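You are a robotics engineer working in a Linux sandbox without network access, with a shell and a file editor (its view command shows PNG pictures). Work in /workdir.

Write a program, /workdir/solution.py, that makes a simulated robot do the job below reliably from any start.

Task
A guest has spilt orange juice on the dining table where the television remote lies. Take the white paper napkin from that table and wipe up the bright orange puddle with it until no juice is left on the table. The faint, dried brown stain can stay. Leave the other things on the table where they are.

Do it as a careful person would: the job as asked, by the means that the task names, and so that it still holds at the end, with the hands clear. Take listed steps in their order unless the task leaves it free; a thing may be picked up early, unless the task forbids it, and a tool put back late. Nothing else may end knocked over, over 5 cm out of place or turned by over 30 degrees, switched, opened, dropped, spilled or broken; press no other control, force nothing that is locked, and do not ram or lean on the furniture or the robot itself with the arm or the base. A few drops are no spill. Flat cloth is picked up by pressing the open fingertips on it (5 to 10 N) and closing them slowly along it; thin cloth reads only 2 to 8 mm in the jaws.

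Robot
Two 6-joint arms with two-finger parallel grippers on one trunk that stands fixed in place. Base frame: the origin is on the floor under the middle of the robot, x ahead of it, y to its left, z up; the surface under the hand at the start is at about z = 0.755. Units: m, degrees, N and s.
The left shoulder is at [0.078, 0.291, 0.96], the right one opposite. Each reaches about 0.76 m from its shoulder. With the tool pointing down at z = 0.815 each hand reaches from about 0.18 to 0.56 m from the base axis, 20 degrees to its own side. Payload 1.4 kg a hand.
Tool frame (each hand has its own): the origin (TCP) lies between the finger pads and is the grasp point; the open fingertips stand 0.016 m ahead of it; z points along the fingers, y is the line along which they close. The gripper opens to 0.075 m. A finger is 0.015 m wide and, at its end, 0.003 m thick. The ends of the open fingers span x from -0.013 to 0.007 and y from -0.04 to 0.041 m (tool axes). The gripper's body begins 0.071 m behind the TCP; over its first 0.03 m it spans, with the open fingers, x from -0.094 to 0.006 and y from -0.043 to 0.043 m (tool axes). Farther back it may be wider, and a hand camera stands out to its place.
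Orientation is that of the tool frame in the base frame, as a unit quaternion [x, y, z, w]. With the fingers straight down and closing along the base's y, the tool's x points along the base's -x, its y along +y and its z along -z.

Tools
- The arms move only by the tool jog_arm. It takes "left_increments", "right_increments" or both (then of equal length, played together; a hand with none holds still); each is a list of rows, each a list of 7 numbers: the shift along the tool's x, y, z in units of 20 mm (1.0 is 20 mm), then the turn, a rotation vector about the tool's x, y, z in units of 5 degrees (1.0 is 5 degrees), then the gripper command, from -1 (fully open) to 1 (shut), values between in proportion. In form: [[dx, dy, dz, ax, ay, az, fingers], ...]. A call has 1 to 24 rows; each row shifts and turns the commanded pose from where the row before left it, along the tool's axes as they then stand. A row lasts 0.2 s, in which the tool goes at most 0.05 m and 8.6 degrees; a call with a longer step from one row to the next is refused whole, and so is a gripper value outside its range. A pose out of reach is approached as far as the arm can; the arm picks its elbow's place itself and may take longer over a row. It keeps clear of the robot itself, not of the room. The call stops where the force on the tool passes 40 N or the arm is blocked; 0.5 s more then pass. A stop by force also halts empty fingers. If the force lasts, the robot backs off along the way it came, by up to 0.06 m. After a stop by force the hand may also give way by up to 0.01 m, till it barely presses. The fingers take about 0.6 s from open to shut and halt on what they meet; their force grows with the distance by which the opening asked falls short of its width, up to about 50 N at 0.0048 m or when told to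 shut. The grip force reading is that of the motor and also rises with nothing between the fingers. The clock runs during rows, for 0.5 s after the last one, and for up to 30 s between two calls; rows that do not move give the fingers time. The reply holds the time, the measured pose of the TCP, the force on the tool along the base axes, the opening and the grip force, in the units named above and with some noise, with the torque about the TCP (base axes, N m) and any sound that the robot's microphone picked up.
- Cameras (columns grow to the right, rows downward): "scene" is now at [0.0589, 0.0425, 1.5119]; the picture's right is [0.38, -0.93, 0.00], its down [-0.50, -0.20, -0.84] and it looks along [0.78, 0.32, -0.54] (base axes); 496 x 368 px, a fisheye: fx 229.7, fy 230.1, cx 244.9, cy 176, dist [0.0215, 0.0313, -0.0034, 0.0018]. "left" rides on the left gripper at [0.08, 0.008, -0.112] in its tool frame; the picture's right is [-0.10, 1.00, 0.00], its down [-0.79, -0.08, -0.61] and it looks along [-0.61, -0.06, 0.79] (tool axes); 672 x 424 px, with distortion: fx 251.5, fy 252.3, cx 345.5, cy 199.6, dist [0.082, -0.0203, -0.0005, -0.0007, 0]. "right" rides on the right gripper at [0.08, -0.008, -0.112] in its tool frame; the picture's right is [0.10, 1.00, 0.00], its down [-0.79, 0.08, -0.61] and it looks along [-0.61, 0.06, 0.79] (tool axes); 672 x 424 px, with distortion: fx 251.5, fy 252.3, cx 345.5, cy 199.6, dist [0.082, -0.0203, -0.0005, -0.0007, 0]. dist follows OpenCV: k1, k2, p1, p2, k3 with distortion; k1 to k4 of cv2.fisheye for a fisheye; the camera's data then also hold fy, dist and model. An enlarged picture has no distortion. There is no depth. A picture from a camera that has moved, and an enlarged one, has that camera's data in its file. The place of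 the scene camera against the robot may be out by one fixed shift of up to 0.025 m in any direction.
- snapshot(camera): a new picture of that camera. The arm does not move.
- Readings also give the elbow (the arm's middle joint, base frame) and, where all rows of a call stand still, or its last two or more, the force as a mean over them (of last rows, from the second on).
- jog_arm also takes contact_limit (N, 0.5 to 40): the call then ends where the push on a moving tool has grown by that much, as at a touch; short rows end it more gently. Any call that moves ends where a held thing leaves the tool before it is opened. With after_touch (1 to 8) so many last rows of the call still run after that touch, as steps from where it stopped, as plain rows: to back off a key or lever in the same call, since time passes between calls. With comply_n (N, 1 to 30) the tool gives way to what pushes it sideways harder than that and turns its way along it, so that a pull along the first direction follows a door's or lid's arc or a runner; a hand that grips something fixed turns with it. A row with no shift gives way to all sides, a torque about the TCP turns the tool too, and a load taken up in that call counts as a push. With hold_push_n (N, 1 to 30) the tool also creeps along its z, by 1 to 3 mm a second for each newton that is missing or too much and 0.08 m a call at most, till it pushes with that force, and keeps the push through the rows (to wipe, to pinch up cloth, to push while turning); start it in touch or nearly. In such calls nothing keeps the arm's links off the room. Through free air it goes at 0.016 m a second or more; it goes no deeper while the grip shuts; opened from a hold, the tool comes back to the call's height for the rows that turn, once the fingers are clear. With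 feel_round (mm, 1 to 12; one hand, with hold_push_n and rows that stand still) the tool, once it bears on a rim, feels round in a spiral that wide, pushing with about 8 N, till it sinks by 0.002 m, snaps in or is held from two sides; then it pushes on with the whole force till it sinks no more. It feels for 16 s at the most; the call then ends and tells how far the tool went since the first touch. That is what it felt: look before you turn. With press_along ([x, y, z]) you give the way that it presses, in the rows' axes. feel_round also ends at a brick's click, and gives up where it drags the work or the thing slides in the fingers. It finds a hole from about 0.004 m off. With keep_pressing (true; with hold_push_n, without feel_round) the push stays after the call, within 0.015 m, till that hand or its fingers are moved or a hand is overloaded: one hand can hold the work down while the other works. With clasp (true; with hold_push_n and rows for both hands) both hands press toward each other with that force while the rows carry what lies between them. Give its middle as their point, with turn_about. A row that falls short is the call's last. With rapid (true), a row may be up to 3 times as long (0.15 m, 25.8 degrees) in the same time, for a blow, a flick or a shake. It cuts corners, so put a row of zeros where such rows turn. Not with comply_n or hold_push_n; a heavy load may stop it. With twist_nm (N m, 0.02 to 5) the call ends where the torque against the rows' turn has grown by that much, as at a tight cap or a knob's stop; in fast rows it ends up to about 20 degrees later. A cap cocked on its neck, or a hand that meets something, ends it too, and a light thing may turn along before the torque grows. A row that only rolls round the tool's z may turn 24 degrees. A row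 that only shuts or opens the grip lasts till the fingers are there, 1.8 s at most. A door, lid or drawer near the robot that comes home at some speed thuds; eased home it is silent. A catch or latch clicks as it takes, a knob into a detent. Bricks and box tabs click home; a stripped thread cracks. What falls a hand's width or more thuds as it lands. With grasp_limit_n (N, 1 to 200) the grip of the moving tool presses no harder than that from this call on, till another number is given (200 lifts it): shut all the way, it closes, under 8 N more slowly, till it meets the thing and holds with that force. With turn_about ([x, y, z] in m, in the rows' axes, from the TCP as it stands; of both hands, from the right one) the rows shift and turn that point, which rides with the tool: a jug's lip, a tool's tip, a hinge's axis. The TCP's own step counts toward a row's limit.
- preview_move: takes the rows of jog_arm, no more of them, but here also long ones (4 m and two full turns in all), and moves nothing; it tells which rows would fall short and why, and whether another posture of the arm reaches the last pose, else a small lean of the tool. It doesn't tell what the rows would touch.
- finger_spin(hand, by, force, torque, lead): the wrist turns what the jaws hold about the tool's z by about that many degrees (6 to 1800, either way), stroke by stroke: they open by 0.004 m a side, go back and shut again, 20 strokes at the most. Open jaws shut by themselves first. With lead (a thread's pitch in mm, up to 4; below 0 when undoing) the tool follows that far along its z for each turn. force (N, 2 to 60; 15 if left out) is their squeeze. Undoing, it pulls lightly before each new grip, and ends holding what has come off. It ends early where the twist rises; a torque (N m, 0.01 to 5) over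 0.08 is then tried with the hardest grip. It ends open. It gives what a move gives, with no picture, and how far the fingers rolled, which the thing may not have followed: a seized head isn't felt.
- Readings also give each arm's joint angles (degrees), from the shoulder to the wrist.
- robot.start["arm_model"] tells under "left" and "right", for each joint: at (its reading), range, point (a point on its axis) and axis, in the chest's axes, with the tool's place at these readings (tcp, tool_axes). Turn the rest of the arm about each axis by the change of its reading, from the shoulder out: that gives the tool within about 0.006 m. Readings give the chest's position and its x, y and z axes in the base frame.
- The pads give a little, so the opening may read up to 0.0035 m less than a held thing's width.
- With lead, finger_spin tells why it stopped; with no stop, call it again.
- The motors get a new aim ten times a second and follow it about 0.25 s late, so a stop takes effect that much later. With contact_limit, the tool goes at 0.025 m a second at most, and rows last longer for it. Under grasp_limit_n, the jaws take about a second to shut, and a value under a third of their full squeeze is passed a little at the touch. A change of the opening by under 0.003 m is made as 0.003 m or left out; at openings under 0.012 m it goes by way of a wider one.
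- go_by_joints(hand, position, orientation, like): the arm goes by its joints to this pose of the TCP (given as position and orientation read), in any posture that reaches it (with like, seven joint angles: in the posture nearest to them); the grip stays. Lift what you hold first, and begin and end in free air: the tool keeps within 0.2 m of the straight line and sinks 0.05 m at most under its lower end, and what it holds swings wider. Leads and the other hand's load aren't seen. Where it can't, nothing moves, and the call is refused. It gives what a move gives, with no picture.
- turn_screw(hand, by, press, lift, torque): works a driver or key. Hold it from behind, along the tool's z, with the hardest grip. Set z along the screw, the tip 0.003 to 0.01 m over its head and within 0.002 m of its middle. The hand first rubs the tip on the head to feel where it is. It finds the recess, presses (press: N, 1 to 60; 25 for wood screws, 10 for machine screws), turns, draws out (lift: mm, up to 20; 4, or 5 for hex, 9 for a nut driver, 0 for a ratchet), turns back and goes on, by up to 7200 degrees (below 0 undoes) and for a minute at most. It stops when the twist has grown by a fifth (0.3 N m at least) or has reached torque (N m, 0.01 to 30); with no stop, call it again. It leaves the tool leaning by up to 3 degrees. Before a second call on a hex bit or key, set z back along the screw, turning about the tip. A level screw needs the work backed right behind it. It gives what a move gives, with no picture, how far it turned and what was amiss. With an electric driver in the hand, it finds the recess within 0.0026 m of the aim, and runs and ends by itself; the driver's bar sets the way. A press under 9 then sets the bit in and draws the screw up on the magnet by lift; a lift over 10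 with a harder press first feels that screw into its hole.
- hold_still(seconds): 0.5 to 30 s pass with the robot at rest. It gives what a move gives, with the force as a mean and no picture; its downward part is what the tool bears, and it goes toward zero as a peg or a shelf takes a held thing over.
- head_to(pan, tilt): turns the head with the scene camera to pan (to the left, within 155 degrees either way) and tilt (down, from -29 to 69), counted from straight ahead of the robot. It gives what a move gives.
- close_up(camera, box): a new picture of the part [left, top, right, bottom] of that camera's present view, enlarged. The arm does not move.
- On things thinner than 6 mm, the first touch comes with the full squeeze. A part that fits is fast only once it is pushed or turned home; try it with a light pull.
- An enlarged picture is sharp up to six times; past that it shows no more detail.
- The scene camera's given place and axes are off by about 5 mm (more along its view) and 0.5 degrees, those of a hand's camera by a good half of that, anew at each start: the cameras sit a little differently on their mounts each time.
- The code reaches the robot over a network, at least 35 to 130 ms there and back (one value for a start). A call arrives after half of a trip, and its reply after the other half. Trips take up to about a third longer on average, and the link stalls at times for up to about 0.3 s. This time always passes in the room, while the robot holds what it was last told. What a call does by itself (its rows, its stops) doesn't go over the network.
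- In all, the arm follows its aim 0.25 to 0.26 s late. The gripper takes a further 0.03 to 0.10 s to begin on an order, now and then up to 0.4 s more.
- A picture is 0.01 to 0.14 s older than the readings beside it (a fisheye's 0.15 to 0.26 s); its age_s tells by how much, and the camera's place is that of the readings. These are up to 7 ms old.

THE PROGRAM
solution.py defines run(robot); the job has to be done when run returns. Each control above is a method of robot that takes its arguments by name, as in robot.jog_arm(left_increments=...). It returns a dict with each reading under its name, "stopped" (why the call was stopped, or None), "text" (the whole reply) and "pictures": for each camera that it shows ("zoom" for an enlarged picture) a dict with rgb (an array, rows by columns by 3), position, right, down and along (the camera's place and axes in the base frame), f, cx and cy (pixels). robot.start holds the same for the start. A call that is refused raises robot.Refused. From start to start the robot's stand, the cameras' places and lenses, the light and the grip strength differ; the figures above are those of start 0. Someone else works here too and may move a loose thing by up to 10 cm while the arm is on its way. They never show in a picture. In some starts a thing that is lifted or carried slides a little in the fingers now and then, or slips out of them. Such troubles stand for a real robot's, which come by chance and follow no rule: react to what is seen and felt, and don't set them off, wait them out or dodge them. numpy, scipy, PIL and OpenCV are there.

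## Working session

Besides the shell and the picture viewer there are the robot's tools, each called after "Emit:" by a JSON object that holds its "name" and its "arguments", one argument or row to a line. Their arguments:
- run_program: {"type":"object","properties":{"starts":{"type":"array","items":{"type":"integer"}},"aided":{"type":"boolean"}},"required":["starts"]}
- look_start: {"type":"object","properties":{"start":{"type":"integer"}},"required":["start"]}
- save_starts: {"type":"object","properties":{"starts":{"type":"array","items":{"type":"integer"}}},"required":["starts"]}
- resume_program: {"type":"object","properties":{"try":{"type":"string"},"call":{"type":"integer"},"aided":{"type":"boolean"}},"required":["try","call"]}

Start 0 reads:
time_s: 0.0
left_position: [0.2937, 0.1573, 0.979]
left_orientation: [0.0, 1.0, -0.003, -0.002]
left_contact_force: [0.7, 1.2, -0.3]
left_moment: [-0.06, 0.01, -0.01]
left_finger_gap: 0.0751
left_grasp_force: 0.0
left_joint angles: [27.0, 8.8, 0.0, 95.4, 75.9, 89.6, 27.0]
left_elbow: [0.114, 0.273, 1.2209]
right_position: [0.2635, -0.066, 0.9829]
right_orientation: [-0.002, 1.0, 0.004, -0.001]
right_contact_force: [-0.2, -0.3, -0.5]
right_moment: [0.02, 0.0, 0.01]
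right_finger_gap: 0.0751
right_grasp_force: 0.0
right_joint angles: [43.2, 14.8, 0.0, 87.2, 77.7, 89.6, 43.0]
right_elbow: [0.124, -0.2401, 1.2149]
chest position: [0.0001, -0.0001, 0.9601]
chest axes: [[1.0, 0.0, 0.0], [0.0, 1.0, 0.0], [0.0, 0.0, 1.0]]
head pan, tilt: [22.0, 32.8]
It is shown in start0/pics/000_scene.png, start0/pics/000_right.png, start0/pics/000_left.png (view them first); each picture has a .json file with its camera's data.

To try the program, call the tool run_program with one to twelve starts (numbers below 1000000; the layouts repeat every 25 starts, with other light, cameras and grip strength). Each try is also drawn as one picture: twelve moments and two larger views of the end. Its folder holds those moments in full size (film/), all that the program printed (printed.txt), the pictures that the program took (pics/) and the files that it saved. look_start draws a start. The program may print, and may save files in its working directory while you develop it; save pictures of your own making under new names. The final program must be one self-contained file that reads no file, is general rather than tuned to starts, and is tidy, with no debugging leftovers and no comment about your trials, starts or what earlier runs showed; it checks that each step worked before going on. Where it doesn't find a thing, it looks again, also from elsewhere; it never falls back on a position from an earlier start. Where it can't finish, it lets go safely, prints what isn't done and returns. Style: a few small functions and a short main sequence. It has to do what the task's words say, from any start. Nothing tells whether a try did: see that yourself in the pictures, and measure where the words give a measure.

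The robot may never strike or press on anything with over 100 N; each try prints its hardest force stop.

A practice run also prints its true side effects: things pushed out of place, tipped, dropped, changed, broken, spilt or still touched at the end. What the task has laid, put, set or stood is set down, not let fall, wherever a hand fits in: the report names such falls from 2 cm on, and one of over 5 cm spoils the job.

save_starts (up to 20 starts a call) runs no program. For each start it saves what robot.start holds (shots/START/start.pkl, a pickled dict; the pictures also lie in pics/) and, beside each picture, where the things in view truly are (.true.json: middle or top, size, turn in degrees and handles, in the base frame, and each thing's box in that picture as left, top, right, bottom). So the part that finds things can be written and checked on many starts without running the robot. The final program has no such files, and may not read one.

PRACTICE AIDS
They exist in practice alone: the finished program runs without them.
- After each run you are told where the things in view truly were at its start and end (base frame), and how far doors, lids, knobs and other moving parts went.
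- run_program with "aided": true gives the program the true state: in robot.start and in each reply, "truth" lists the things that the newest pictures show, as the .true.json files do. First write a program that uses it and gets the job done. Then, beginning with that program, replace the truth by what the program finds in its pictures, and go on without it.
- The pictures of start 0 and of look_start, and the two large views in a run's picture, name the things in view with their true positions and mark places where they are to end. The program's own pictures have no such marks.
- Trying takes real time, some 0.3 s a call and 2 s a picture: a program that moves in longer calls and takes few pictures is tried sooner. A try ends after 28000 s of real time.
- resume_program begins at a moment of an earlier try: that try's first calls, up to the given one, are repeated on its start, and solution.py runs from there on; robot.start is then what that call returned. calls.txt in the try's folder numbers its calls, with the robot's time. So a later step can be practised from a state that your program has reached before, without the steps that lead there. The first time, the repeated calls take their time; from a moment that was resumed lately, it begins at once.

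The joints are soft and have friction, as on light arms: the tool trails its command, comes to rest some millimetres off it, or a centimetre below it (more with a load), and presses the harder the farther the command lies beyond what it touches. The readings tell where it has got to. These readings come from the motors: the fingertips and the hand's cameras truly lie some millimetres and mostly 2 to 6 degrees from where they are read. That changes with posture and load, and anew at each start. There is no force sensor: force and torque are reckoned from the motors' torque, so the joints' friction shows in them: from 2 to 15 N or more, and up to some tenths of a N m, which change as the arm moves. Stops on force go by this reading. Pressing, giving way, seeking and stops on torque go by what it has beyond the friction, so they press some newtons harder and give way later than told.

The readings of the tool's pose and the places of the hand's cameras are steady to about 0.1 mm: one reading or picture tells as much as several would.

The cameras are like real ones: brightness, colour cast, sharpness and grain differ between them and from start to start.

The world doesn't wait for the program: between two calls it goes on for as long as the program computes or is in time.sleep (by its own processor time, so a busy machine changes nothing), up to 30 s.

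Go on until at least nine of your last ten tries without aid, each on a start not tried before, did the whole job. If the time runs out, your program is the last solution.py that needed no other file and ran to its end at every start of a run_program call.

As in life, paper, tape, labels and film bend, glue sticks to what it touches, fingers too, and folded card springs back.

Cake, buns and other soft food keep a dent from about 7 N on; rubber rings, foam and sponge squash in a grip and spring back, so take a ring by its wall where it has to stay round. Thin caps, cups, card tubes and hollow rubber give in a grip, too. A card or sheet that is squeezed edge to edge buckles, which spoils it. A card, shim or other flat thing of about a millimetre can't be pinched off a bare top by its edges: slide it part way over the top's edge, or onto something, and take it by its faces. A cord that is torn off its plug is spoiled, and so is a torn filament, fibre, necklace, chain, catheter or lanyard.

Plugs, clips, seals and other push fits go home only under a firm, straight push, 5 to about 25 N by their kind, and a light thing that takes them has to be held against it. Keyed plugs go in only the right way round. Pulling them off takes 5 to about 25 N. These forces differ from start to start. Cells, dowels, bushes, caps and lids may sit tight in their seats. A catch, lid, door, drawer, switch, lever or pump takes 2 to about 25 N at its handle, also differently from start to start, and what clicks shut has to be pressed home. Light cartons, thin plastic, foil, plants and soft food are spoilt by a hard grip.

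```bash
cd /workdir; ls -laR . | head -50; cat start0/pics/*.json; nproc; python3 -c "import cv2, numpy, scipy; print(cv2.__version__, numpy.__version__, scipy.__version__)"
```

```text
.:
total 16
drwxr-xr-x  4 agent agent 4096 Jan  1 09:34 .
drwxr-xr-x 22 root  root  4096 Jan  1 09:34 ..
drwxr-xr-x  2 agent agent 4096 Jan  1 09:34 pics
drwxr-xr-x  3 agent agent 4096 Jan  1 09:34 start0

./pics:
total 8
drwxr-xr-x 2 agent agent 4096 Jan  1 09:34 .
drwxr-xr-x 4 agent agent 4096 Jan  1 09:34 ..

./start0:
total 12
drwxr-xr-x 3 agent agent 4096 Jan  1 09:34 .
drwxr-xr-x 4 agent agent 4096 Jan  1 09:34 ..
drwxr-xr-x 2 agent agent 4096 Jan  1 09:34 pics

./start0/pics:
total 1096
drwxr-xr-x 2 agent agent   4096 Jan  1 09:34 .
drwxr-xr-x 3 agent agent   4096 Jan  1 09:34 ..
-rw-r--r-- 1 agent agent    279 Jan  1  1970 000_left.json
-rw-r--r-- 1 agent agent 403074 Jan  1  1970 000_left.png
-rw-r--r-- 1 agent agent    275 Jan  1  1970 000_right.json
-rw-r--r-- 1 agent agent 426883 Jan  1  1970 000_right.png
-rw-r--r-- 1 agent agent    274 Jan  1  1970 000_scene.json
-rw-r--r-- 1 agent agent 265693 Jan  1  1970 000_scene.png
{"position": [0.2144, 0.1653, 1.0916], "right": [0.0982, 0.9952, -0.0057], "down": [0.7894, -0.0744, 0.6093], "along": [0.6059, -0.0643, -0.7929], "f": 251.5, "cx": 345.5, "cy": 199.6, "fy": 252.3, "dist": [0.082, -0.0203, -0.0005, -0.0007, 0], "model": "radial", "age_s": 0.019}{"position": [0.1829, -0.0744, 1.0952], "right": [-0.099, 0.995, 0.0096], "down": [0.7878, 0.0725, 0.6116], "along": [0.6079, 0.0681, -0.791], "f": 251.5, "cx": 345.5, "cy": 199.6, "fy": 252.3, "dist": [0.082, -0.0203, -0.0005, -0.0007, 0], "model": "radial", "age_s": 0.042}{"position": [0.0589, 0.0425, 1.5119], "right": [0.3754, -0.9269, 0.0], "down": [-0.5017, -0.2032, -0.8408], "along":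 [0.7794, 0.3156, -0.5413], "f": 229.7, "cx": 244.9, "cy": 176.0, "fy": 230.1, "dist": [0.0215, 0.0313, -0.0034, 0.0018], "model": "fisheye", "age_s": 0.217}2
4.12.0 2.3.5 1.16.1
```

View /workdir/start0/pics/000_scene.png

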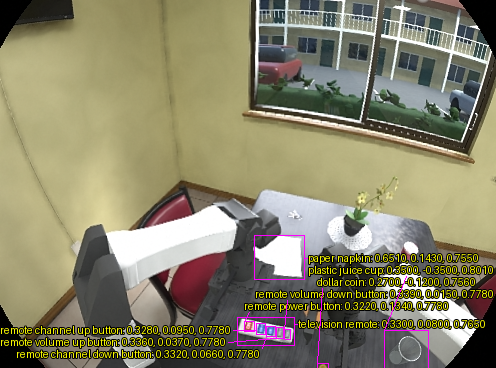

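View /workdir/start0/pics/000_left.png

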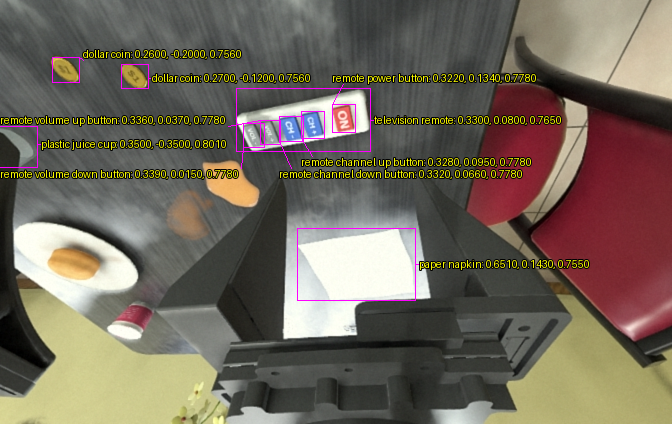

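View /workdir/start0/pics/000_right.png

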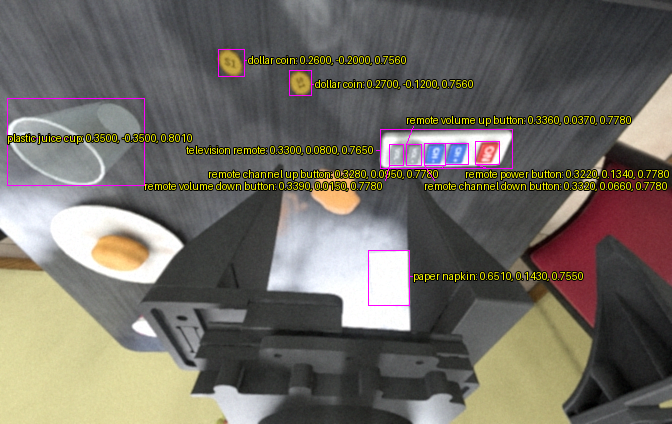

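Emit:
{"name": "save_starts", "arguments": {
  "starts": [0,1,2,3,4,5,6,7,8,9,10,11,12,13,14,15,16,17,18,19]
}}

```text
shots/0: start.pkl, pics/000_scene.true.json, pics/000_right.true.json, pics/000_left.true.json
shots/1: start.pkl, pics/000_scene.true.json, pics/000_right.true.json, pics/000_left.true.json
shots/2: start.pkl, pics/000_scene.true.json, pics/000_right.true.json, pics/000_left.true.json
shots/3: start.pkl, pics/000_scene.true.json, pics/000_right.true.json, pics/000_left.true.json
shots/4: start.pkl, pics/000_scene.true.json, pics/000_right.true.json, pics/000_left.true.json
shots/5: start.pkl, pics/000_scene.true.json, pics/000_right.true.json, pics/000_left.true.json
shots/6: start.pkl, pics/000_scene.true.json, pics/000_right.true.json, pics/000_left.true.json
shots/7: start.pkl, pics/000_scene.true.json, pics/000_right.true.json, pics/000_left.true.json
shots/8: start.pkl, pics/000_scene.true.json, pics/000_right.true.json, pics/000_left.true.json
shots/9: start.pkl, pics/000_scene.true.json, pics/000_right.true.json, pics/000_left.true.json
shots/10: start.pkl, pics/000_scene.true.json, pics/000_right.true.json, pics/000_left.true.json
shots/11: start.pkl, pics/000_scene.true.json, pics/000_right.true.json, pics/000_left.true.json
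shots/12: start.pkl, pics/000_scene.true.json, pics/000_right.true.json, pics/000_left.true.json
shots/13: start.pkl, pics/000_scene.true.json, pics/000_right.true.json, pics/000_left.true.json
shots/14: start.pkl, pics/000_scene.true.json, pics/000_right.true.json, pics/000_left.true.json
shots/15: start.pkl, pics/000_scene.true.json, pics/000_right.true.json, pics/000_left.true.json
shots/16: start.pkl, pics/000_scene.true.json, pics/000_right.true.json, pics/000_left.true.json
shots/17: start.pkl, pics/000_scene.true.json, pics/000_right.true.json, pics/000_left.true.json
shots/18: start.pkl, pics/000_scene.true.json, pics/000_right.true.json, pics/000_left.true.json
shots/19: start.pkl, pics/000_scene.true.json, pics/000_right.true.json, pics/000_left.true.json
```

Emit:
{"name": "look_start", "arguments": {
  "start": 1
}}

```text
time_s: 0.0
left_position: [0.2664, 0.0548, 0.9515]
left_orientation: [0.003, 1.0, -0.006, 0.0]
left_contact_force: [0.2, 0.2, 0.1]
left_moment: [0.0, -0.01, 0.01]
left_finger_gap: 0.0751
left_grasp_force: 0.0
left_joint angles: [44.2, 17.1, 0.0, 91.4, 71.1, 89.5, 43.9]
left_elbow: [0.1299, 0.2321, 1.2121]
right_position: [0.3268, -0.2202, 0.9614]
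right_orientation: [-0.001, 1.0, 0.003, 0.0]
right_contact_force: [0.9, -0.3, 0.3]
right_moment: [-0.01, -0.01, -0.02]
right_finger_gap: 0.0751
right_grasp_force: 0.1
right_joint angles: [14.2, 10.7, 0.0, 97.1, 72.2, 89.6, 14.2]
right_elbow: [0.1271, -0.283, 1.2189]
chest position: [0.0, -0.0, 0.96]
chest axes: [[1.0, 0.0, 0.0], [0.0, 1.0, 0.0], [0.0, 0.0, 1.0]]
head pan, tilt: [-24.9, 68.8]
pictures: runs/002_start1/pics/000_scene.png, runs/002_start1/pics/000_right.png, runs/002_start1/pics/000_left.png
```

Emit:
{"name": "save_starts", "arguments": {
  "starts": [20,21,22,23,24,25,26,27,50,51]
}}

```text
shots/20: start.pkl, pics/000_scene.true.json, pics/000_right.true.json, pics/000_left.true.json
shots/21: start.pkl, pics/000_scene.true.json, pics/000_right.true.json, pics/000_left.true.json
shots/22: start.pkl, pics/000_scene.true.json, pics/000_right.true.json, pics/000_left.true.json
shots/23: start.pkl, pics/000_scene.true.json, pics/000_right.true.json, pics/000_left.true.json
shots/24: start.pkl, pics/000_scene.true.json, pics/000_right.true.json, pics/000_left.true.json
shots/25: start.pkl, pics/000_scene.true.json, pics/000_right.true.json, pics/000_left.true.json
shots/26: start.pkl, pics/000_scene.true.json, pics/000_right.true.json, pics/000_left.true.json
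shots/27: start.pkl, pics/000_scene.true.json, pics/000_right.true.json, pics/000_left.true.json
shots/50: start.pkl, pics/000_scene.true.json, pics/000_right.true.json, pics/000_left.true.json
shots/51: start.pkl, pics/000_scene.true.json, pics/000_right.true.json, pics/000_left.true.json
```

```bash
cd /workdir; ls shots/0 shots/0/pics; cat shots/0/pics/000_scene.true.json; echo; python3 -c "
import pickle
d=pickle.load(open('shots/0/start.pkl','rb'))
for k,v in d.items():
    if k=='pictures':
        for c,p in v.items(): print(c,{a:(b if a!='rgb' else b.shape) for a,b in p.items()})
    else: print(k,repr(v))
"
```

```text
shots/0:
pics
start.pkl

shots/0/pics:
000_left.json
000_left.png
000_left.true.json
000_right.json
000_right.png
000_right.true.json
000_scene.json
000_scene.png
000_scene.true.json
{"time_s": 0.0, "things": [{"name": "paper napkin", "centre": [0.651, 0.143, 0.755], "corners": [[0.724, 0.259, 0.757], [0.532, 0.214, 0.755], [0.577, 0.02, 0.755], [0.769, 0.066, 0.755]], "top_z": 0.757, "own_corners": [[0.577, 0.02, 0.755], [0.769, 0.066, 0.755], [0.724, 0.259, 0.757], [0.532, 0.214, 0.755]], "lies_open": 1.0, "box": [254, 235, 304, 279]}, {"name": "remote power button", "centre": [0.322, 0.134, 0.778], "handles": [[0.322, 0.134, 0.782]], "moves": "slides", "axis": [0.0, 0.0, -1.0], "now": -0.0, "shut_open": [0.0, 0.003], "box": [244, 321, 254, 331]}, {"name": "remote channel up button", "centre": [0.328, 0.095, 0.778], "handles": [[0.328, 0.095, 0.782]], "moves": "slides", "axis": [0.0, 0.0, -1.0], "now": -0.0, "shut_open": [0.0, 0.003], "box": [256, 323, 265, 334]}, {"name": "remote channel down button", "centre": [0.332, 0.066, 0.778], "handles": [[0.332, 0.066, 0.782]], "moves": "slides", "axis": [0.0, 0.0, -1.0], "now": -0.0, "shut_open": [0.0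, 0.003], "box": [266, 326, 275, 336]}, {"name": "television remote", "centre": [0.33, 0.08, 0.765], "size": [0.05, 0.17, 0.02], "yaw": 8.0, "tilt": 0, "foot_top_z": [0.755, 0.775], "box": [237, 317, 294, 345]}, {"name": "remote volume down button", "centre": [0.339, 0.015, 0.778], "handles": [[0.339, 0.015, 0.782]], "moves": "slides", "axis": [0.0, 0.0, -1.0], "now": -0.0, "shut_open": [0.0, 0.003], "box": [284, 329, 290, 339]}, {"name": "dollar coin", "centre": [0.27, -0.12, 0.756], "size": [0.026, 0.026, 0.002], "yaw": 20.0, "tilt": 0, "foot_top_z": [0.755, 0.757], "box": [317, 363, 328, 373]}, {"name": "remote volume up button", "centre": [0.336, 0.037, 0.778], "handles": [[0.336, 0.037, 0.782]], "moves": "slides", "axis": [0.0, 0.0, -1.0], "now": -0.0, "shut_open": [0.0, 0.003], "box": [276, 327, 283, 338]}, {"name": "dollar coin", "centre": [0.26, -0.2, 0.756], "size": [0.026, 0.026, 0.002], "yaw": 80.0, "tilt": 0, "foot_top_z": [0.755, 0.757]}, {"name": "plastic juice cup", "centre": [0.35, -0.35, 0.801], "size": [0.074, 0.07, 0.092], "yaw": 0.0, "tilt": 0, "foot_top_z": [0.755, 0.847], "box": [384, 330, 428, 369]}]}
stopped None
text 'time_s: 0.0\nleft_position: [0.2937, 0.1573, 0.979]\nleft_orientation: [0.0, 1.0, -0.003, -0.002]\nleft_contact_force: [0.7, 1.2, -0.3]\nleft_moment: [-0.06, 0.01, -0.01]\nleft_finger_gap: 0.0751\nleft_grasp_force: 0.0\nleft_joint angles: [27.0, 8.8, 0.0, 95.4, 75.9, 89.6, 27.0]\nleft_elbow: [0.114, 0.273, 1.2209]\nright_position: [0.2635, -0.066, 0.9829]\nright_orientation: [-0.002, 1.0, 0.004, -0.001]\nright_contact_force: [-0.2, -0.3, -0.5]\nright_moment: [0.02, 0.0, 0.01]\nright_finger_gap: 0.0751\nright_grasp_force: 0.0\nright_joint angles: [43.2, 14.8, 0.0, 87.2, 77.7, 89.6, 43.0]\nright_elbow: [0.124, -0.2401, 1.2149]\nchest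 position: [0.0001, -0.0001, 0.9601]\nchest axes: [[1.0, 0.0, 0.0], [0.0, 1.0, 0.0], [0.0, 0.0, 1.0]]\nhead pan, tilt: [22.0, 32.8]'
time_s 0.0
left_position [0.2937, 0.1573, 0.979]
left_orientation [0.0, 1.0, -0.003, -0.002]
left_contact_force [0.7, 1.2, -0.3]
left_moment [-0.06, 0.01, -0.01]
left_finger_gap 0.0751
left_grasp_force 0.0
left_joint angles [27.0, 8.8, 0.0, 95.4, 75.9, 89.6, 27.0]
left_elbow [0.114, 0.273, 1.2209]
right_position [0.2635, -0.066, 0.9829]
right_orientation [-0.002, 1.0, 0.004, -0.001]
right_contact_force [-0.2, -0.3, -0.5]
right_moment [0.02, 0.0, 0.01]
right_finger_gap 0.0751
right_grasp_force 0.0
right_joint angles [43.2, 14.8, 0.0, 87.2, 77.7, 89.6, 43.0]
right_elbow [0.124, -0.2401, 1.2149]
chest position [0.0001, -0.0001, 0.9601]
chest axes [[1.0, 0.0, 0.0], [0.0, 1.0, 0.0], [0.0, 0.0, 1.0]]
head pan, tilt [22.0, 32.8]
scene {'position': array([0.0589, 0.0425, 1.5119]), 'right': array([ 0.3754, -0.9269,  0.    ]), 'down': array([-0.5017, -0.2032, -0.8408]), 'along': array([ 0.7794,  0.3156, -0.5413]), 'f': 229.7, 'cx': 244.9, 'cy': 176.0, 'fy': 230.1, 'dist': array([ 0.0215,  0.0313, -0.0034,  0.0018]), 'model': 'fisheye', 'age_s': 0.217, 'rgb': (368, 496, 3)}
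right {'position': array([ 0.1829, -0.0744,  1.0952]), 'right': array([-0.099 ,  0.995 ,  0.0096]), 'down': array([0.7878, 0.0725, 0.6116]), 'along': array([ 0.6079,  0.0681, -0.791 ]), 'f': 251.5, 'cx': 345.5, 'cy': 199.6, 'fy': 252.3, 'dist': array([ 0.082 , -0.0203, -0.0005, -0.0007,  0.    ]), 'model': 'radial', 'age_s': 0.042, 'rgb': (424, 672, 3)}
left {'position': array([0.2144, 0.1653, 1.0916]), 'right': array([ 0.0982,  0.9952, -0.0057]), 'down': array([ 0.7894, -0.0744,  0.6093]), 'along': array([ 0.6059, -0.0643, -0.7929]), 'f': 251.5, 'cx': 345.5, 'cy': 199.6, 'fy': 252.3, 'dist': array([ 0.082 , -0.0203, -0.0005, -0.0007,  0.    ]), 'model': 'radial', 'age_s': 0.019, 'rgb': (424, 672, 3)}
arm_model {'left': {'at': [26.97, 8.76, 0.0, 95.41, 75.89, 89.58, 27.01], 'range': [[-148.0, 173.0], [-88.0, 118.0], [0.0, 0.0], [2.0, 175.0], [-88.0, 88.0], [2.0, 178.0], [-118.0, 118.0]], 'point': [[0.06, 0.3, -0.0409], [0.0778, 0.2909, 0.0], [0.0778, 0.2909, 0.0], [0.1137, 0.2727, 0.2609], [0.3384, 0.1583, 0.2591], [0.3736, 0.1404, 0.1851], [0.3382, 0.1581, 0.1498]], 'axis': [[0.0, 0.0, -1.0], [0.4536, 0.8912, 0.0], [0.0, 0.0, 0.0], [0.4536, 0.8912, 0.0], [0.4536, 0.8912, 0.0], [0.8912, -0.4536, -0.0009], [0.0042, 0.0061, 1.0]], 'slides': [False, False, False, False, False, False, False], 'tcp': [0.2937, 0.1573, 0.019], 'tool_axes': [[-1.0, -0.0006, 0.0042], [-0.0006, 1.0, -0.0061], [-0.0042, -0.0061, -1.0]]}, 'right': {'at': [43.2, 14.81, 0.0, 87.2, 77.75, 89.57, 43.03], 'range': [[-148.0, 173.0], [-88.0, 118.0], [0.0, 0.0], [2.0, 175.0], [-88.0, 88.0], [2.0, 178.0], [-118.0, 118.0]], 'point': [[0.06, -0.3, -0.0409], [0.0746, -0.2863, 0.0], [0.0746, -0.2863, 0.0], [0.1238, -0.2401, 0.2552], [0.3075, -0.0675, 0.263], [0.3366, -0.0403, 0.1891], [0.3077, -0.067, 0.1537]],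 'axis': [[0.0, 0.0, 1.0], [-0.6845, 0.729, 0.0], [0.0, 0.0, 0.0], [-0.6845, 0.729, 0.0], [-0.6845, 0.729, 0.0], [-0.729, -0.6845, -0.0043], [-0.002, 0.0084, -1.0]], 'slides': [False, False, False, False, False, False, False], 'tcp': [0.2635, -0.0661, 0.0228], 'tool_axes': [[-1.0, -0.003, 0.002], [-0.003, 1.0, 0.0084], [-0.002, 0.0084, -1.0]]}}
```

```bash
cd /workdir; mkdir -p dev; cat > dev/mont.py <<'E'
import cv2, numpy as np, json, glob, pickle
ids=list(range(28))+[50,51]
for s in ids:
    th={}
    for c in ['scene','left','right']:
        for t in json.load(open(f'shots/{s}/pics/000_{c}.true.json'))['things']:
            th[(t['name'],tuple(t['centre']))]=t
    d=pickle.load(open(f'shots/{s}/start.pkl','rb'))
    print(s,d['left_position'],d['right_position'],d['head pan, tilt'])
    for k,t in th.items():
        if 'button' in k[0]: continue
        print('   ',k,t.get('yaw'),t.get('corners'),t.get('foot_top_z'))
for j in range(0,len(ids),5):
    rows=[]
    for s in ids[j:j+5]:
        ims=[cv2.imread(f'shots/{s}/pics/000_{c}.png') for c in ['scene','left','right']]
        ims=[cv2.resize(i,(int(i.shape[1]*340/i.shape[0]),340)) for i in ims]
        r=np.hstack(ims); cv2.putText(r,str(s),(5,25),0,1,(0,0,255),2); rows.append(r)
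    cv2.imwrite(f'dev/m{j//5}.png',np.vstack(rows))
E
python3 dev/mont.py
```

```text
0 [0.2937, 0.1573, 0.979] [0.2635, -0.066, 0.9829] [22.0, 32.8]
    ('paper napkin', (0.651, 0.143, 0.755)) None [[0.724, 0.259, 0.757], [0.532, 0.214, 0.755], [0.577, 0.02, 0.755], [0.769, 0.066, 0.755]] None
    ('television remote', (0.33, 0.08, 0.765)) 8.0 None [0.755, 0.775]
    ('dollar coin', (0.27, -0.12, 0.756)) 20.0 None [0.755, 0.757]
    ('dollar coin', (0.26, -0.2, 0.756)) 80.0 None [0.755, 0.757]
    ('plastic juice cup', (0.35, -0.35, 0.801)) 0.0 None [0.755, 0.847]
1 [0.2664, 0.0548, 0.9515] [0.3268, -0.2202, 0.9614] [-24.9, 68.8]
    ('paper napkin', (0.651, 0.043, 0.755)) None [[0.724, 0.159, 0.757], [0.532, 0.114, 0.755], [0.577, -0.08, 0.755], [0.769, -0.034, 0.755]] None
    ('television remote', (0.33, -0.02, 0.765)) 8.0 None [0.755, 0.775]
    ('dollar coin', (0.27, -0.22, 0.756)) 20.0 None [0.755, 0.757]
    ('dollar coin', (0.26, -0.3, 0.756)) 80.0 None [0.755, 0.757]
    ('plastic juice cup', (0.35, -0.45, 0.801)) 0.0 None [0.755, 0.847]
2 [0.3631, 0.1561, 0.9155] [0.3511, -0.1785, 0.9153] [39.7, 53.3]
    ('paper napkin', (0.651, 0.093, 0.755)) None [[0.724, 0.209, 0.757], [0.532, 0.164, 0.755], [0.577, -0.03, 0.755], [0.769, 0.016, 0.755]] None
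    ('dollar coin', (0.27, -0.17, 0.756)) 20.0 None [0.755, 0.757]
    ('dollar coin', (0.26, -0.25, 0.756)) 80.0 None [0.755, 0.757]
    ('television remote', (0.33, 0.03, 0.765)) 8.0 None [0.755, 0.775]
    ('plastic juice cup', (0.35, -0.4, 0.801)) 0.0 None [0.755, 0.847]
    ('breakfast roll', (0.6, -0.482, 0.778)) None [[0.6, -0.441, 0.774], [0.56, -0.481, 0.775], [0.606, -0.522, 0.783], [0.642, -0.481, 0.781]] None
    ('used breakfast plate', (0.6, -0.48, 0.762)) 0.0 None [0.755, 0.77]
3 [0.2874, 0.1718, 1.0035] [0.3712, -0.1329, 0.9157] [-23.8, 53.1]
    ('paper napkin', (0.651, 0.143, 0.755)) None [[0.724, 0.259, 0.757], [0.532, 0.214, 0.755], [0.577, 0.02, 0.755], [0.769, 0.066, 0.755]] None
    ('dollar coin', (0.27, -0.12, 0.756)) 20.0 None [0.755, 0.757]
    ('dollar coin', (0.26, -0.2, 0.756)) 80.0 None [0.755, 0.757]
    ('plastic juice cup', (0.35, -0.35, 0.801)) 0.0 None [0.755, 0.847]
    ('television remote', (0.33, 0.08, 0.765)) 8.0 None [0.755, 0.775]
    ('breakfast roll', (0.6, -0.432, 0.778)) None [[0.6, -0.391, 0.774], [0.56, -0.431, 0.775], [0.606, -0.472, 0.783], [0.642, -0.431, 0.781]] None
    ('used breakfast plate', (0.6, -0.43, 0.762)) 0.0 None [0.755, 0.77]
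4 [0.267, 0.0594, 0.9848] [0.3438, -0.1933, 0.942] [-23.1, 51.9]
    ('paper napkin', (0.651, 0.043, 0.755)) None [[0.724, 0.159, 0.757], [0.532, 0.114, 0.755], [0.577, -0.08, 0.755], [0.769, -0.034, 0.755]] None
    ('dollar coin', (0.27, -0.22, 0.756)) 20.0 None [0.755, 0.757]
    ('dollar coin', (0.26, -0.3, 0.756)) 80.0 None [0.755, 0.757]
    ('television remote', (0.33, -0.02, 0.765)) 8.0 None [0.755, 0.775]
    ('plastic juice cup', (0.35, -0.45, 0.801)) 0.0 None [0.755, 0.847]
5 [0.303, 0.1414, 0.9622] [0.4098, -0.2029, 0.9153] [-10.2, 57.3]
    ('paper napkin', (0.651, 0.093, 0.755)) None [[0.724, 0.209, 0.757], [0.532, 0.164, 0.755], [0.577, -0.03, 0.755], [0.769, 0.016, 0.755]] None
    ('dollar coin', (0.27, -0.17, 0.756)) 20.0 None [0.755, 0.757]
    ('dollar coin', (0.26, -0.25, 0.756)) 80.0 None [0.755, 0.757]
    ('television remote', (0.33, 0.03, 0.765)) 8.0 None [0.755, 0.775]
    ('plastic juice cup', (0.35, -0.4, 0.801)) 0.0 None [0.755, 0.847]
    ('breakfast roll', (0.6, -0.482, 0.778)) None [[0.6, -0.441, 0.774], [0.56, -0.481, 0.775], [0.606, -0.522, 0.783], [0.642, -0.481, 0.781]] None
    ('used breakfast plate', (0.6, -0.48, 0.762)) 0.0 None [0.755, 0.77]
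6 [0.3357, 0.2098, 0.9591] [0.3093, -0.1213, 0.9878] [19.5, 43.7]
    ('paper napkin', (0.651, 0.143, 0.755)) None [[0.724, 0.259, 0.757], [0.532, 0.214, 0.755], [0.577, 0.02, 0.755], [0.769, 0.066, 0.755]] None
    ('dollar coin', (0.27, -0.12, 0.756)) 20.0 None [0.755, 0.757]
    ('television remote', (0.33, 0.08, 0.765)) 8.0 None [0.755, 0.775]
    ('dollar coin', (0.26, -0.2, 0.756)) 80.0 None [0.755, 0.757]
    ('plastic juice cup', (0.35, -0.35, 0.801)) 0.0 None [0.755, 0.847]
7 [0.3255, 0.0808, 0.916] [0.3465, -0.1874, 0.9152] [0.0, 65.5]
    ('paper napkin', (0.651, 0.043, 0.755)) None [[0.724, 0.159, 0.757], [0.532, 0.114, 0.755], [0.577, -0.08, 0.755], [0.769, -0.034, 0.755]] None
    ('dollar coin', (0.27, -0.22, 0.756)) 20.0 None [0.755, 0.757]
    ('television remote', (0.33, -0.02, 0.765)) 8.0 None [0.755, 0.775]
    ('dollar coin', (0.26, -0.3, 0.756)) 80.0 None [0.755, 0.757]
    ('plastic juice cup', (0.35, -0.45, 0.801)) 0.0 None [0.755, 0.847]
    ('breakfast roll', (0.6, -0.532, 0.778)) None [[0.6, -0.491, 0.774], [0.56, -0.531, 0.775], [0.606, -0.572, 0.783], [0.642, -0.531, 0.781]] None
8 [0.3186, 0.0961, 0.9619] [0.3717, -0.1297, 0.9157] [-5.9, 43.0]
    ('paper napkin', (0.651, 0.093, 0.755)) None [[0.724, 0.209, 0.757], [0.532, 0.164, 0.755], [0.577, -0.03, 0.755], [0.769, 0.016, 0.755]] None
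    ('dollar coin', (0.27, -0.17, 0.756)) 20.0 None [0.755, 0.757]
    ('television remote', (0.33, 0.03, 0.765)) 8.0 None [0.755, 0.775]
    ('dollar coin', (0.26, -0.25, 0.756)) 80.0 None [0.755, 0.757]
    ('plastic juice cup', (0.35, -0.4, 0.801)) 0.0 None [0.755, 0.847]
    ('breakfast roll', (0.6, -0.482, 0.778)) None [[0.6, -0.441, 0.774], [0.56, -0.481, 0.775], [0.606, -0.522, 0.783], [0.642, -0.481, 0.781]] None
    ('used breakfast plate', (0.6, -0.48, 0.762)) 0.0 None [0.755, 0.77]
9 [0.3014, 0.144, 0.9873] [0.2608, -0.0765, 0.9871] [38.2, 68.8]
    ('paper napkin', (0.651, 0.143, 0.755)) None [[0.724, 0.259, 0.757], [0.532, 0.214, 0.755], [0.577, 0.02, 0.755], [0.769, 0.066, 0.755]] None
    ('television remote', (0.33, 0.08, 0.765)) 8.0 None [0.755, 0.775]
    ('dollar coin', (0.27, -0.12, 0.756)) 20.0 None [0.755, 0.757]
    ('dollar coin', (0.26, -0.2, 0.756)) 80.0 None [0.755, 0.757]
    ('plastic juice cup', (0.35, -0.35, 0.801)) 0.0 None [0.755, 0.847]
10 [0.3127, 0.1176, 0.9942] [0.2966, -0.1526, 0.986] [-24.1, 41.9]
    ('paper napkin', (0.651, 0.043, 0.755)) None [[0.724, 0.159, 0.757], [0.532, 0.114, 0.755], [0.577, -0.08, 0.755], [0.769, -0.034, 0.755]] None
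    ('dollar coin', (0.27, -0.22, 0.756)) 20.0 None [0.755, 0.757]
    ('television remote', (0.33, -0.02, 0.765)) 8.0 None [0.755, 0.775]
    ('dollar coin', (0.26, -0.3, 0.756)) 80.0 None [0.755, 0.757]
    ('plastic juice cup', (0.35, -0.45, 0.801)) 0.0 None [0.755, 0.847]
11 [0.2597, 0.0862, 1.0094] [0.2963, -0.1488, 1.0082] [35.9, 55.9]
    ('paper napkin', (0.651, 0.093, 0.755)) None [[0.724, 0.209, 0.757], [0.532, 0.164, 0.755], [0.577, -0.03, 0.755], [0.769, 0.016, 0.755]] None
    ('dollar coin', (0.27, -0.17, 0.756)) 20.0 None [0.755, 0.757]
    ('television remote', (0.33, 0.03, 0.765)) 8.0 None [0.755, 0.775]
    ('dollar coin', (0.26, -0.25, 0.756)) 80.0 None [0.755, 0.757]
    ('plastic juice cup', (0.35, -0.4, 0.801)) 0.0 None [0.755, 0.847]
12 [0.3536, 0.1778, 0.9426] [0.3588, -0.1583, 0.9516] [17.5, 52.1]
    ('paper napkin', (0.651, 0.143, 0.755)) None [[0.724, 0.259, 0.757], [0.532, 0.214, 0.755], [0.577, 0.02, 0.755], [0.769, 0.066, 0.755]] None
    ('television remote', (0.33, 0.08, 0.765)) 8.0 None [0.755, 0.775]
    ('dollar coin', (0.27, -0.12, 0.756)) 20.0 None [0.755, 0.757]
    ('dollar coin', (0.26, -0.2, 0.756)) 80.0 None [0.755, 0.757]
    ('plastic juice cup', (0.35, -0.35, 0.801)) 0.0 None [0.755, 0.847]
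    ('breakfast roll', (0.6, -0.432, 0.778)) None [[0.6, -0.391, 0.774], [0.56, -0.431, 0.775], [0.606, -0.472, 0.783], [0.642, -0.431, 0.781]] None
    ('used breakfast plate', (0.6, -0.43, 0.762)) 0.0 None [0.755, 0.77]
13 [0.3246, 0.0745, 0.9165] [0.3835, -0.2465, 0.9374] [14.4, 36.4]
    ('paper napkin', (0.651, 0.043, 0.755)) None [[0.724, 0.159, 0.757], [0.532, 0.114, 0.755], [0.577, -0.08, 0.755], [0.769, -0.034, 0.755]] None
    ('television remote', (0.33, -0.02, 0.765)) 8.0 None [0.755, 0.775]
    ('dollar coin', (0.27, -0.22, 0.756)) 20.0 None [0.755, 0.757]
    ('dollar coin', (0.26, -0.3, 0.756)) 80.0 None [0.755, 0.757]
    ('plastic juice cup', (0.35, -0.45, 0.801)) 0.0 None [0.755, 0.847]
    ('breakfast roll', (0.6, -0.532, 0.778)) None [[0.6, -0.491, 0.774], [0.56, -0.531, 0.775], [0.606, -0.572, 0.783], [0.642, -0.531, 0.781]] None
    ('used breakfast plate', (0.6, -0.53, 0.762)) 0.0 None [0.755, 0.77]
14 [0.3177, 0.0982, 0.9801] [0.2566, -0.0911, 1.0021] [4.0, 61.6]
    ('paper napkin', (0.651, 0.093, 0.755)) None [[0.724, 0.209, 0.757], [0.532, 0.164, 0.755], [0.577, -0.03, 0.755], [0.769, 0.016, 0.755]] None
    ('television remote', (0.33, 0.03, 0.765)) 8.0 None [0.755, 0.775]
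    ('dollar coin', (0.27, -0.17, 0.756)) 20.0 None [0.755, 0.757]
    ('dollar coin', (0.26, -0.25, 0.756)) 80.0 None [0.755, 0.757]
    ('plastic juice cup', (0.35, -0.4, 0.801)) 0.0 None [0.755, 0.847]
15 [0.3162, 0.0982, 0.9457] [0.3835, -0.2257, 0.9152] [-20.0, 65.7]
    ('paper napkin', (0.651, 0.043, 0.755)) None [[0.724, 0.159, 0.757], [0.532, 0.114, 0.755], [0.577, -0.08, 0.755], [0.769, -0.034, 0.755]] None
    ('dollar coin', (0.27, -0.22, 0.756)) 20.0 None [0.755, 0.757]
    ('television remote', (0.33, -0.02, 0.765)) 8.0 None [0.755, 0.775]
    ('dollar coin', (0.26, -0.3, 0.756)) 80.0 None [0.755, 0.757]
    ('plastic juice cup', (0.35, -0.45, 0.801)) 0.0 None [0.755, 0.847]
    ('breakfast roll', (0.6, -0.532, 0.778)) None [[0.6, -0.491, 0.774], [0.56, -0.531, 0.775], [0.606, -0.572, 0.783], [0.642, -0.531, 0.781]] None
    ('used breakfast plate', (0.6, -0.53, 0.762)) 0.0 None [0.755, 0.77]
16 [0.3014, 0.147, 0.9713] [0.3513, -0.1805, 0.9605] [-24.5, 68.8]
    ('paper napkin', (0.651, 0.093, 0.755)) None [[0.724, 0.209, 0.757], [0.532, 0.164, 0.755], [0.577, -0.03, 0.755], [0.769, 0.016, 0.755]] None
    ('dollar coin', (0.27, -0.17, 0.756)) 20.0 None [0.755, 0.757]
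    ('dollar coin', (0.26, -0.25, 0.756)) 80.0 None [0.755, 0.757]
    ('television remote', (0.33, 0.03, 0.765)) 8.0 None [0.755, 0.775]
    ('plastic juice cup', (0.35, -0.4, 0.801)) 0.0 None [0.755, 0.847]
    ('breakfast roll', (0.6, -0.482, 0.778)) None [[0.6, -0.441, 0.774], [0.56, -0.481, 0.775], [0.606, -0.522, 0.783], [0.642, -0.481, 0.781]] None
    ('used breakfast plate', (0.6, -0.48, 0.762)) 0.0 None [0.755, 0.77]
17 [0.2621, 0.0778, 0.9922] [0.2565, -0.0915, 1.007] [-16.6, 53.2]
    ('paper napkin', (0.651, 0.093, 0.755)) None [[0.724, 0.209, 0.757], [0.532, 0.164, 0.755], [0.577, -0.03, 0.755], [0.769, 0.016, 0.755]] None
    ('television remote', (0.33, 0.03, 0.765)) 8.0 None [0.755, 0.775]
    ('dollar coin', (0.27, -0.17, 0.756)) 20.0 None [0.755, 0.757]
    ('dollar coin', (0.26, -0.25, 0.756)) 80.0 None [0.755, 0.757]
    ('plastic juice cup', (0.35, -0.4, 0.801)) 0.0 None [0.755, 0.847]
18 [0.3081, 0.1315, 1.0048] [0.2977, -0.1492, 1.0224] [2.0, 36.7]
    ('paper napkin', (0.651, 0.093, 0.755)) None [[0.724, 0.209, 0.757], [0.532, 0.164, 0.755], [0.577, -0.03, 0.755], [0.769, 0.016, 0.755]] None
    ('television remote', (0.33, 0.03, 0.765)) 8.0 None [0.755, 0.775]
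    ('dollar coin', (0.27, -0.17, 0.756)) 20.0 None [0.755, 0.757]
    ('dollar coin', (0.26, -0.25, 0.756)) 80.0 None [0.755, 0.757]
    ('plastic juice cup', (0.35, -0.4, 0.801)) 0.0 None [0.755, 0.847]
19 [0.3033, 0.1368, 1.0105] [0.3063, -0.1314, 0.9787] [6.9, 68.8]
    ('paper napkin', (0.651, 0.093, 0.755)) None [[0.724, 0.209, 0.757], [0.532, 0.164, 0.755], [0.577, -0.03, 0.755], [0.769, 0.016, 0.755]] None
    ('dollar coin', (0.27, -0.17, 0.756)) 20.0 None [0.755, 0.757]
    ('dollar coin', (0.26, -0.25, 0.756)) 80.0 None [0.755, 0.757]
    ('television remote', (0.33, 0.03, 0.765)) 8.0 None [0.755, 0.775]
    ('plastic juice cup', (0.35, -0.4, 0.801)) 0.0 None [0.755, 0.847]
20 [0.3759, 0.1172, 0.9162] [0.3157, -0.1105, 0.9504] [-23.2, 56.8]
    ('paper napkin', (0.651, 0.093, 0.755)) None [[0.724, 0.209, 0.757], [0.532, 0.164, 0.755], [0.577, -0.03, 0.755], [0.769, 0.016, 0.755]] None
    ('television remote', (0.33, 0.03, 0.765)) 8.0 None [0.755, 0.775]
    ('dollar coin', (0.27, -0.17, 0.756)) 20.0 None [0.755, 0.757]
    ('dollar coin', (0.26, -0.25, 0.756)) 80.0 None [0.755, 0.757]
    ('plastic juice cup', (0.35, -0.4, 0.801)) 0.0 None [0.755, 0.847]
21 [0.3117, 0.1207, 0.9529] [0.3444, -0.1927, 0.9152] [4.4, 46.9]
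    ('paper napkin', (0.651, 0.093, 0.755)) None [[0.724, 0.209, 0.757], [0.532, 0.164, 0.755], [0.577, -0.03, 0.755], [0.769, 0.016, 0.755]] None
    ('dollar coin', (0.27, -0.17, 0.756)) 20.0 None [0.755, 0.757]
    ('dollar coin', (0.26, -0.25, 0.756)) 80.0 None [0.755, 0.757]
    ('television remote', (0.33, 0.03, 0.765)) 8.0 None [0.755, 0.775]
    ('plastic juice cup', (0.35, -0.4, 0.801)) 0.0 None [0.755, 0.847]
    ('breakfast roll', (0.6, -0.482, 0.778)) None [[0.6, -0.441, 0.774], [0.56, -0.481, 0.775], [0.606, -0.522, 0.783], [0.642, -0.481, 0.781]] None
    ('used breakfast plate', (0.6, -0.48, 0.762)) 0.0 None [0.755, 0.77]
22 [0.312, 0.1214, 0.9633] [0.2943, -0.1546, 0.9835] [-28.1, 54.0]
    ('paper napkin', (0.651, 0.093, 0.755)) None [[0.724, 0.209, 0.757], [0.532, 0.164, 0.755], [0.577, -0.03, 0.755], [0.769, 0.016, 0.755]] None
    ('television remote', (0.33, 0.03, 0.765)) 8.0 None [0.755, 0.775]
    ('dollar coin', (0.27, -0.17, 0.756)) 20.0 None [0.755, 0.757]
    ('dollar coin', (0.26, -0.25, 0.756)) 80.0 None [0.755, 0.757]
    ('plastic juice cup', (0.35, -0.4, 0.801)) 0.0 None [0.755, 0.847]
23 [0.302, 0.1436, 0.9984] [0.3134, -0.1141, 0.9505] [-8.0, 59.2]
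    ('paper napkin', (0.651, 0.093, 0.755)) None [[0.724, 0.209, 0.757], [0.532, 0.164, 0.755], [0.577, -0.03, 0.755], [0.769, 0.016, 0.755]] None
    ('dollar coin', (0.27, -0.17, 0.756)) 20.0 None [0.755, 0.757]
    ('television remote', (0.33, 0.03, 0.765)) 8.0 None [0.755, 0.775]
    ('dollar coin', (0.26, -0.25, 0.756)) 80.0 None [0.755, 0.757]
    ('plastic juice cup', (0.35, -0.4, 0.801)) 0.0 None [0.755, 0.847]
24 [0.3097, 0.1277, 0.9537] [0.306, -0.1335, 0.982] [39.2, 47.7]
    ('paper napkin', (0.651, 0.093, 0.755)) None [[0.724, 0.209, 0.757], [0.532, 0.164, 0.755], [0.577, -0.03, 0.755], [0.769, 0.016, 0.755]] None
    ('television remote', (0.33, 0.03, 0.765)) 8.0 None [0.755, 0.775]
    ('dollar coin', (0.27, -0.17, 0.756)) 20.0 None [0.755, 0.757]
    ('dollar coin', (0.26, -0.25, 0.756)) 80.0 None [0.755, 0.757]
    ('plastic juice cup', (0.35, -0.4, 0.801)) 0.0 None [0.755, 0.847]
25 [0.3621, 0.1544, 0.9499] [0.323, -0.0786, 0.9599] [23.4, 60.7]
    ('paper napkin', (0.651, 0.143, 0.755)) None [[0.724, 0.259, 0.757], [0.532, 0.214, 0.755], [0.577, 0.02, 0.755], [0.769, 0.066, 0.755]] None
    ('television remote', (0.33, 0.08, 0.765)) 8.0 None [0.755, 0.775]
    ('dollar coin', (0.27, -0.12, 0.756)) 20.0 None [0.755, 0.757]
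    ('dollar coin', (0.26, -0.2, 0.756)) 80.0 None [0.755, 0.757]
    ('plastic juice cup', (0.35, -0.35, 0.801)) 0.0 None [0.755, 0.847]
26 [0.3277, 0.0705, 0.916] [0.3433, -0.1944, 0.915] [-12.5, 68.4]
    ('paper napkin', (0.651, 0.043, 0.755)) None [[0.724, 0.159, 0.757], [0.532, 0.114, 0.755], [0.577, -0.08, 0.755], [0.769, -0.034, 0.755]] None
    ('dollar coin', (0.27, -0.22, 0.756)) 20.0 None [0.755, 0.757]
    ('television remote', (0.33, -0.02, 0.765)) 8.0 None [0.755, 0.775]
    ('dollar coin', (0.26, -0.3, 0.756)) 80.0 None [0.755, 0.757]
    ('plastic juice cup', (0.35, -0.45, 0.801)) 0.0 None [0.755, 0.847]
    ('breakfast roll', (0.6, -0.532, 0.778)) None [[0.6, -0.491, 0.774], [0.56, -0.531, 0.775], [0.606, -0.572, 0.783], [0.642, -0.531, 0.781]] None
27 [0.3011, 0.1462, 0.9942] [0.2963, -0.1523, 1.0087] [21.9, 58.3]
    ('paper napkin', (0.651, 0.093, 0.755)) None [[0.724, 0.209, 0.757], [0.532, 0.164, 0.755], [0.577, -0.03, 0.755], [0.769, 0.016, 0.755]] None
    ('dollar coin', (0.27, -0.17, 0.756)) 20.0 None [0.755, 0.757]
    ('television remote', (0.33, 0.03, 0.765)) 8.0 None [0.755, 0.775]
    ('dollar coin', (0.26, -0.25, 0.756)) 80.0 None [0.755, 0.757]
    ('plastic juice cup', (0.35, -0.4, 0.801)) 0.0 None [0.755, 0.847]
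50 [0.3001, 0.1475, 0.9812] [0.2579, -0.0876, 0.9959] [-8.0, 68.8]
    ('paper napkin', (0.651, 0.143, 0.755)) None [[0.724, 0.259, 0.757], [0.532, 0.214, 0.755], [0.577, 0.02, 0.755], [0.769, 0.066, 0.755]] None
    ('television remote', (0.33, 0.08, 0.765)) 8.0 None [0.755, 0.775]
    ('dollar coin', (0.27, -0.12, 0.756)) 20.0 None [0.755, 0.757]
    ('dollar coin', (0.26, -0.2, 0.756)) 80.0 None [0.755, 0.757]
    ('plastic juice cup', (0.35, -0.35, 0.801)) 0.0 None [0.755, 0.847]
51 [0.267, 0.0605, 0.9658] [0.3514, -0.1776, 0.9407] [-20.9, 53.8]
    ('paper napkin', (0.651, 0.043, 0.755)) None [[0.724, 0.159, 0.757], [0.532, 0.114, 0.755], [0.577, -0.08, 0.755], [0.769, -0.034, 0.755]] None
    ('dollar coin', (0.27, -0.22, 0.756)) 20.0 None [0.755, 0.757]
    ('television remote', (0.33, -0.02, 0.765)) 8.0 None [0.755, 0.775]
    ('dollar coin', (0.26, -0.3, 0.756)) 80.0 None [0.755, 0.757]
    ('plastic juice cup', (0.35, -0.45, 0.801)) 0.0 None [0.755, 0.847]
```

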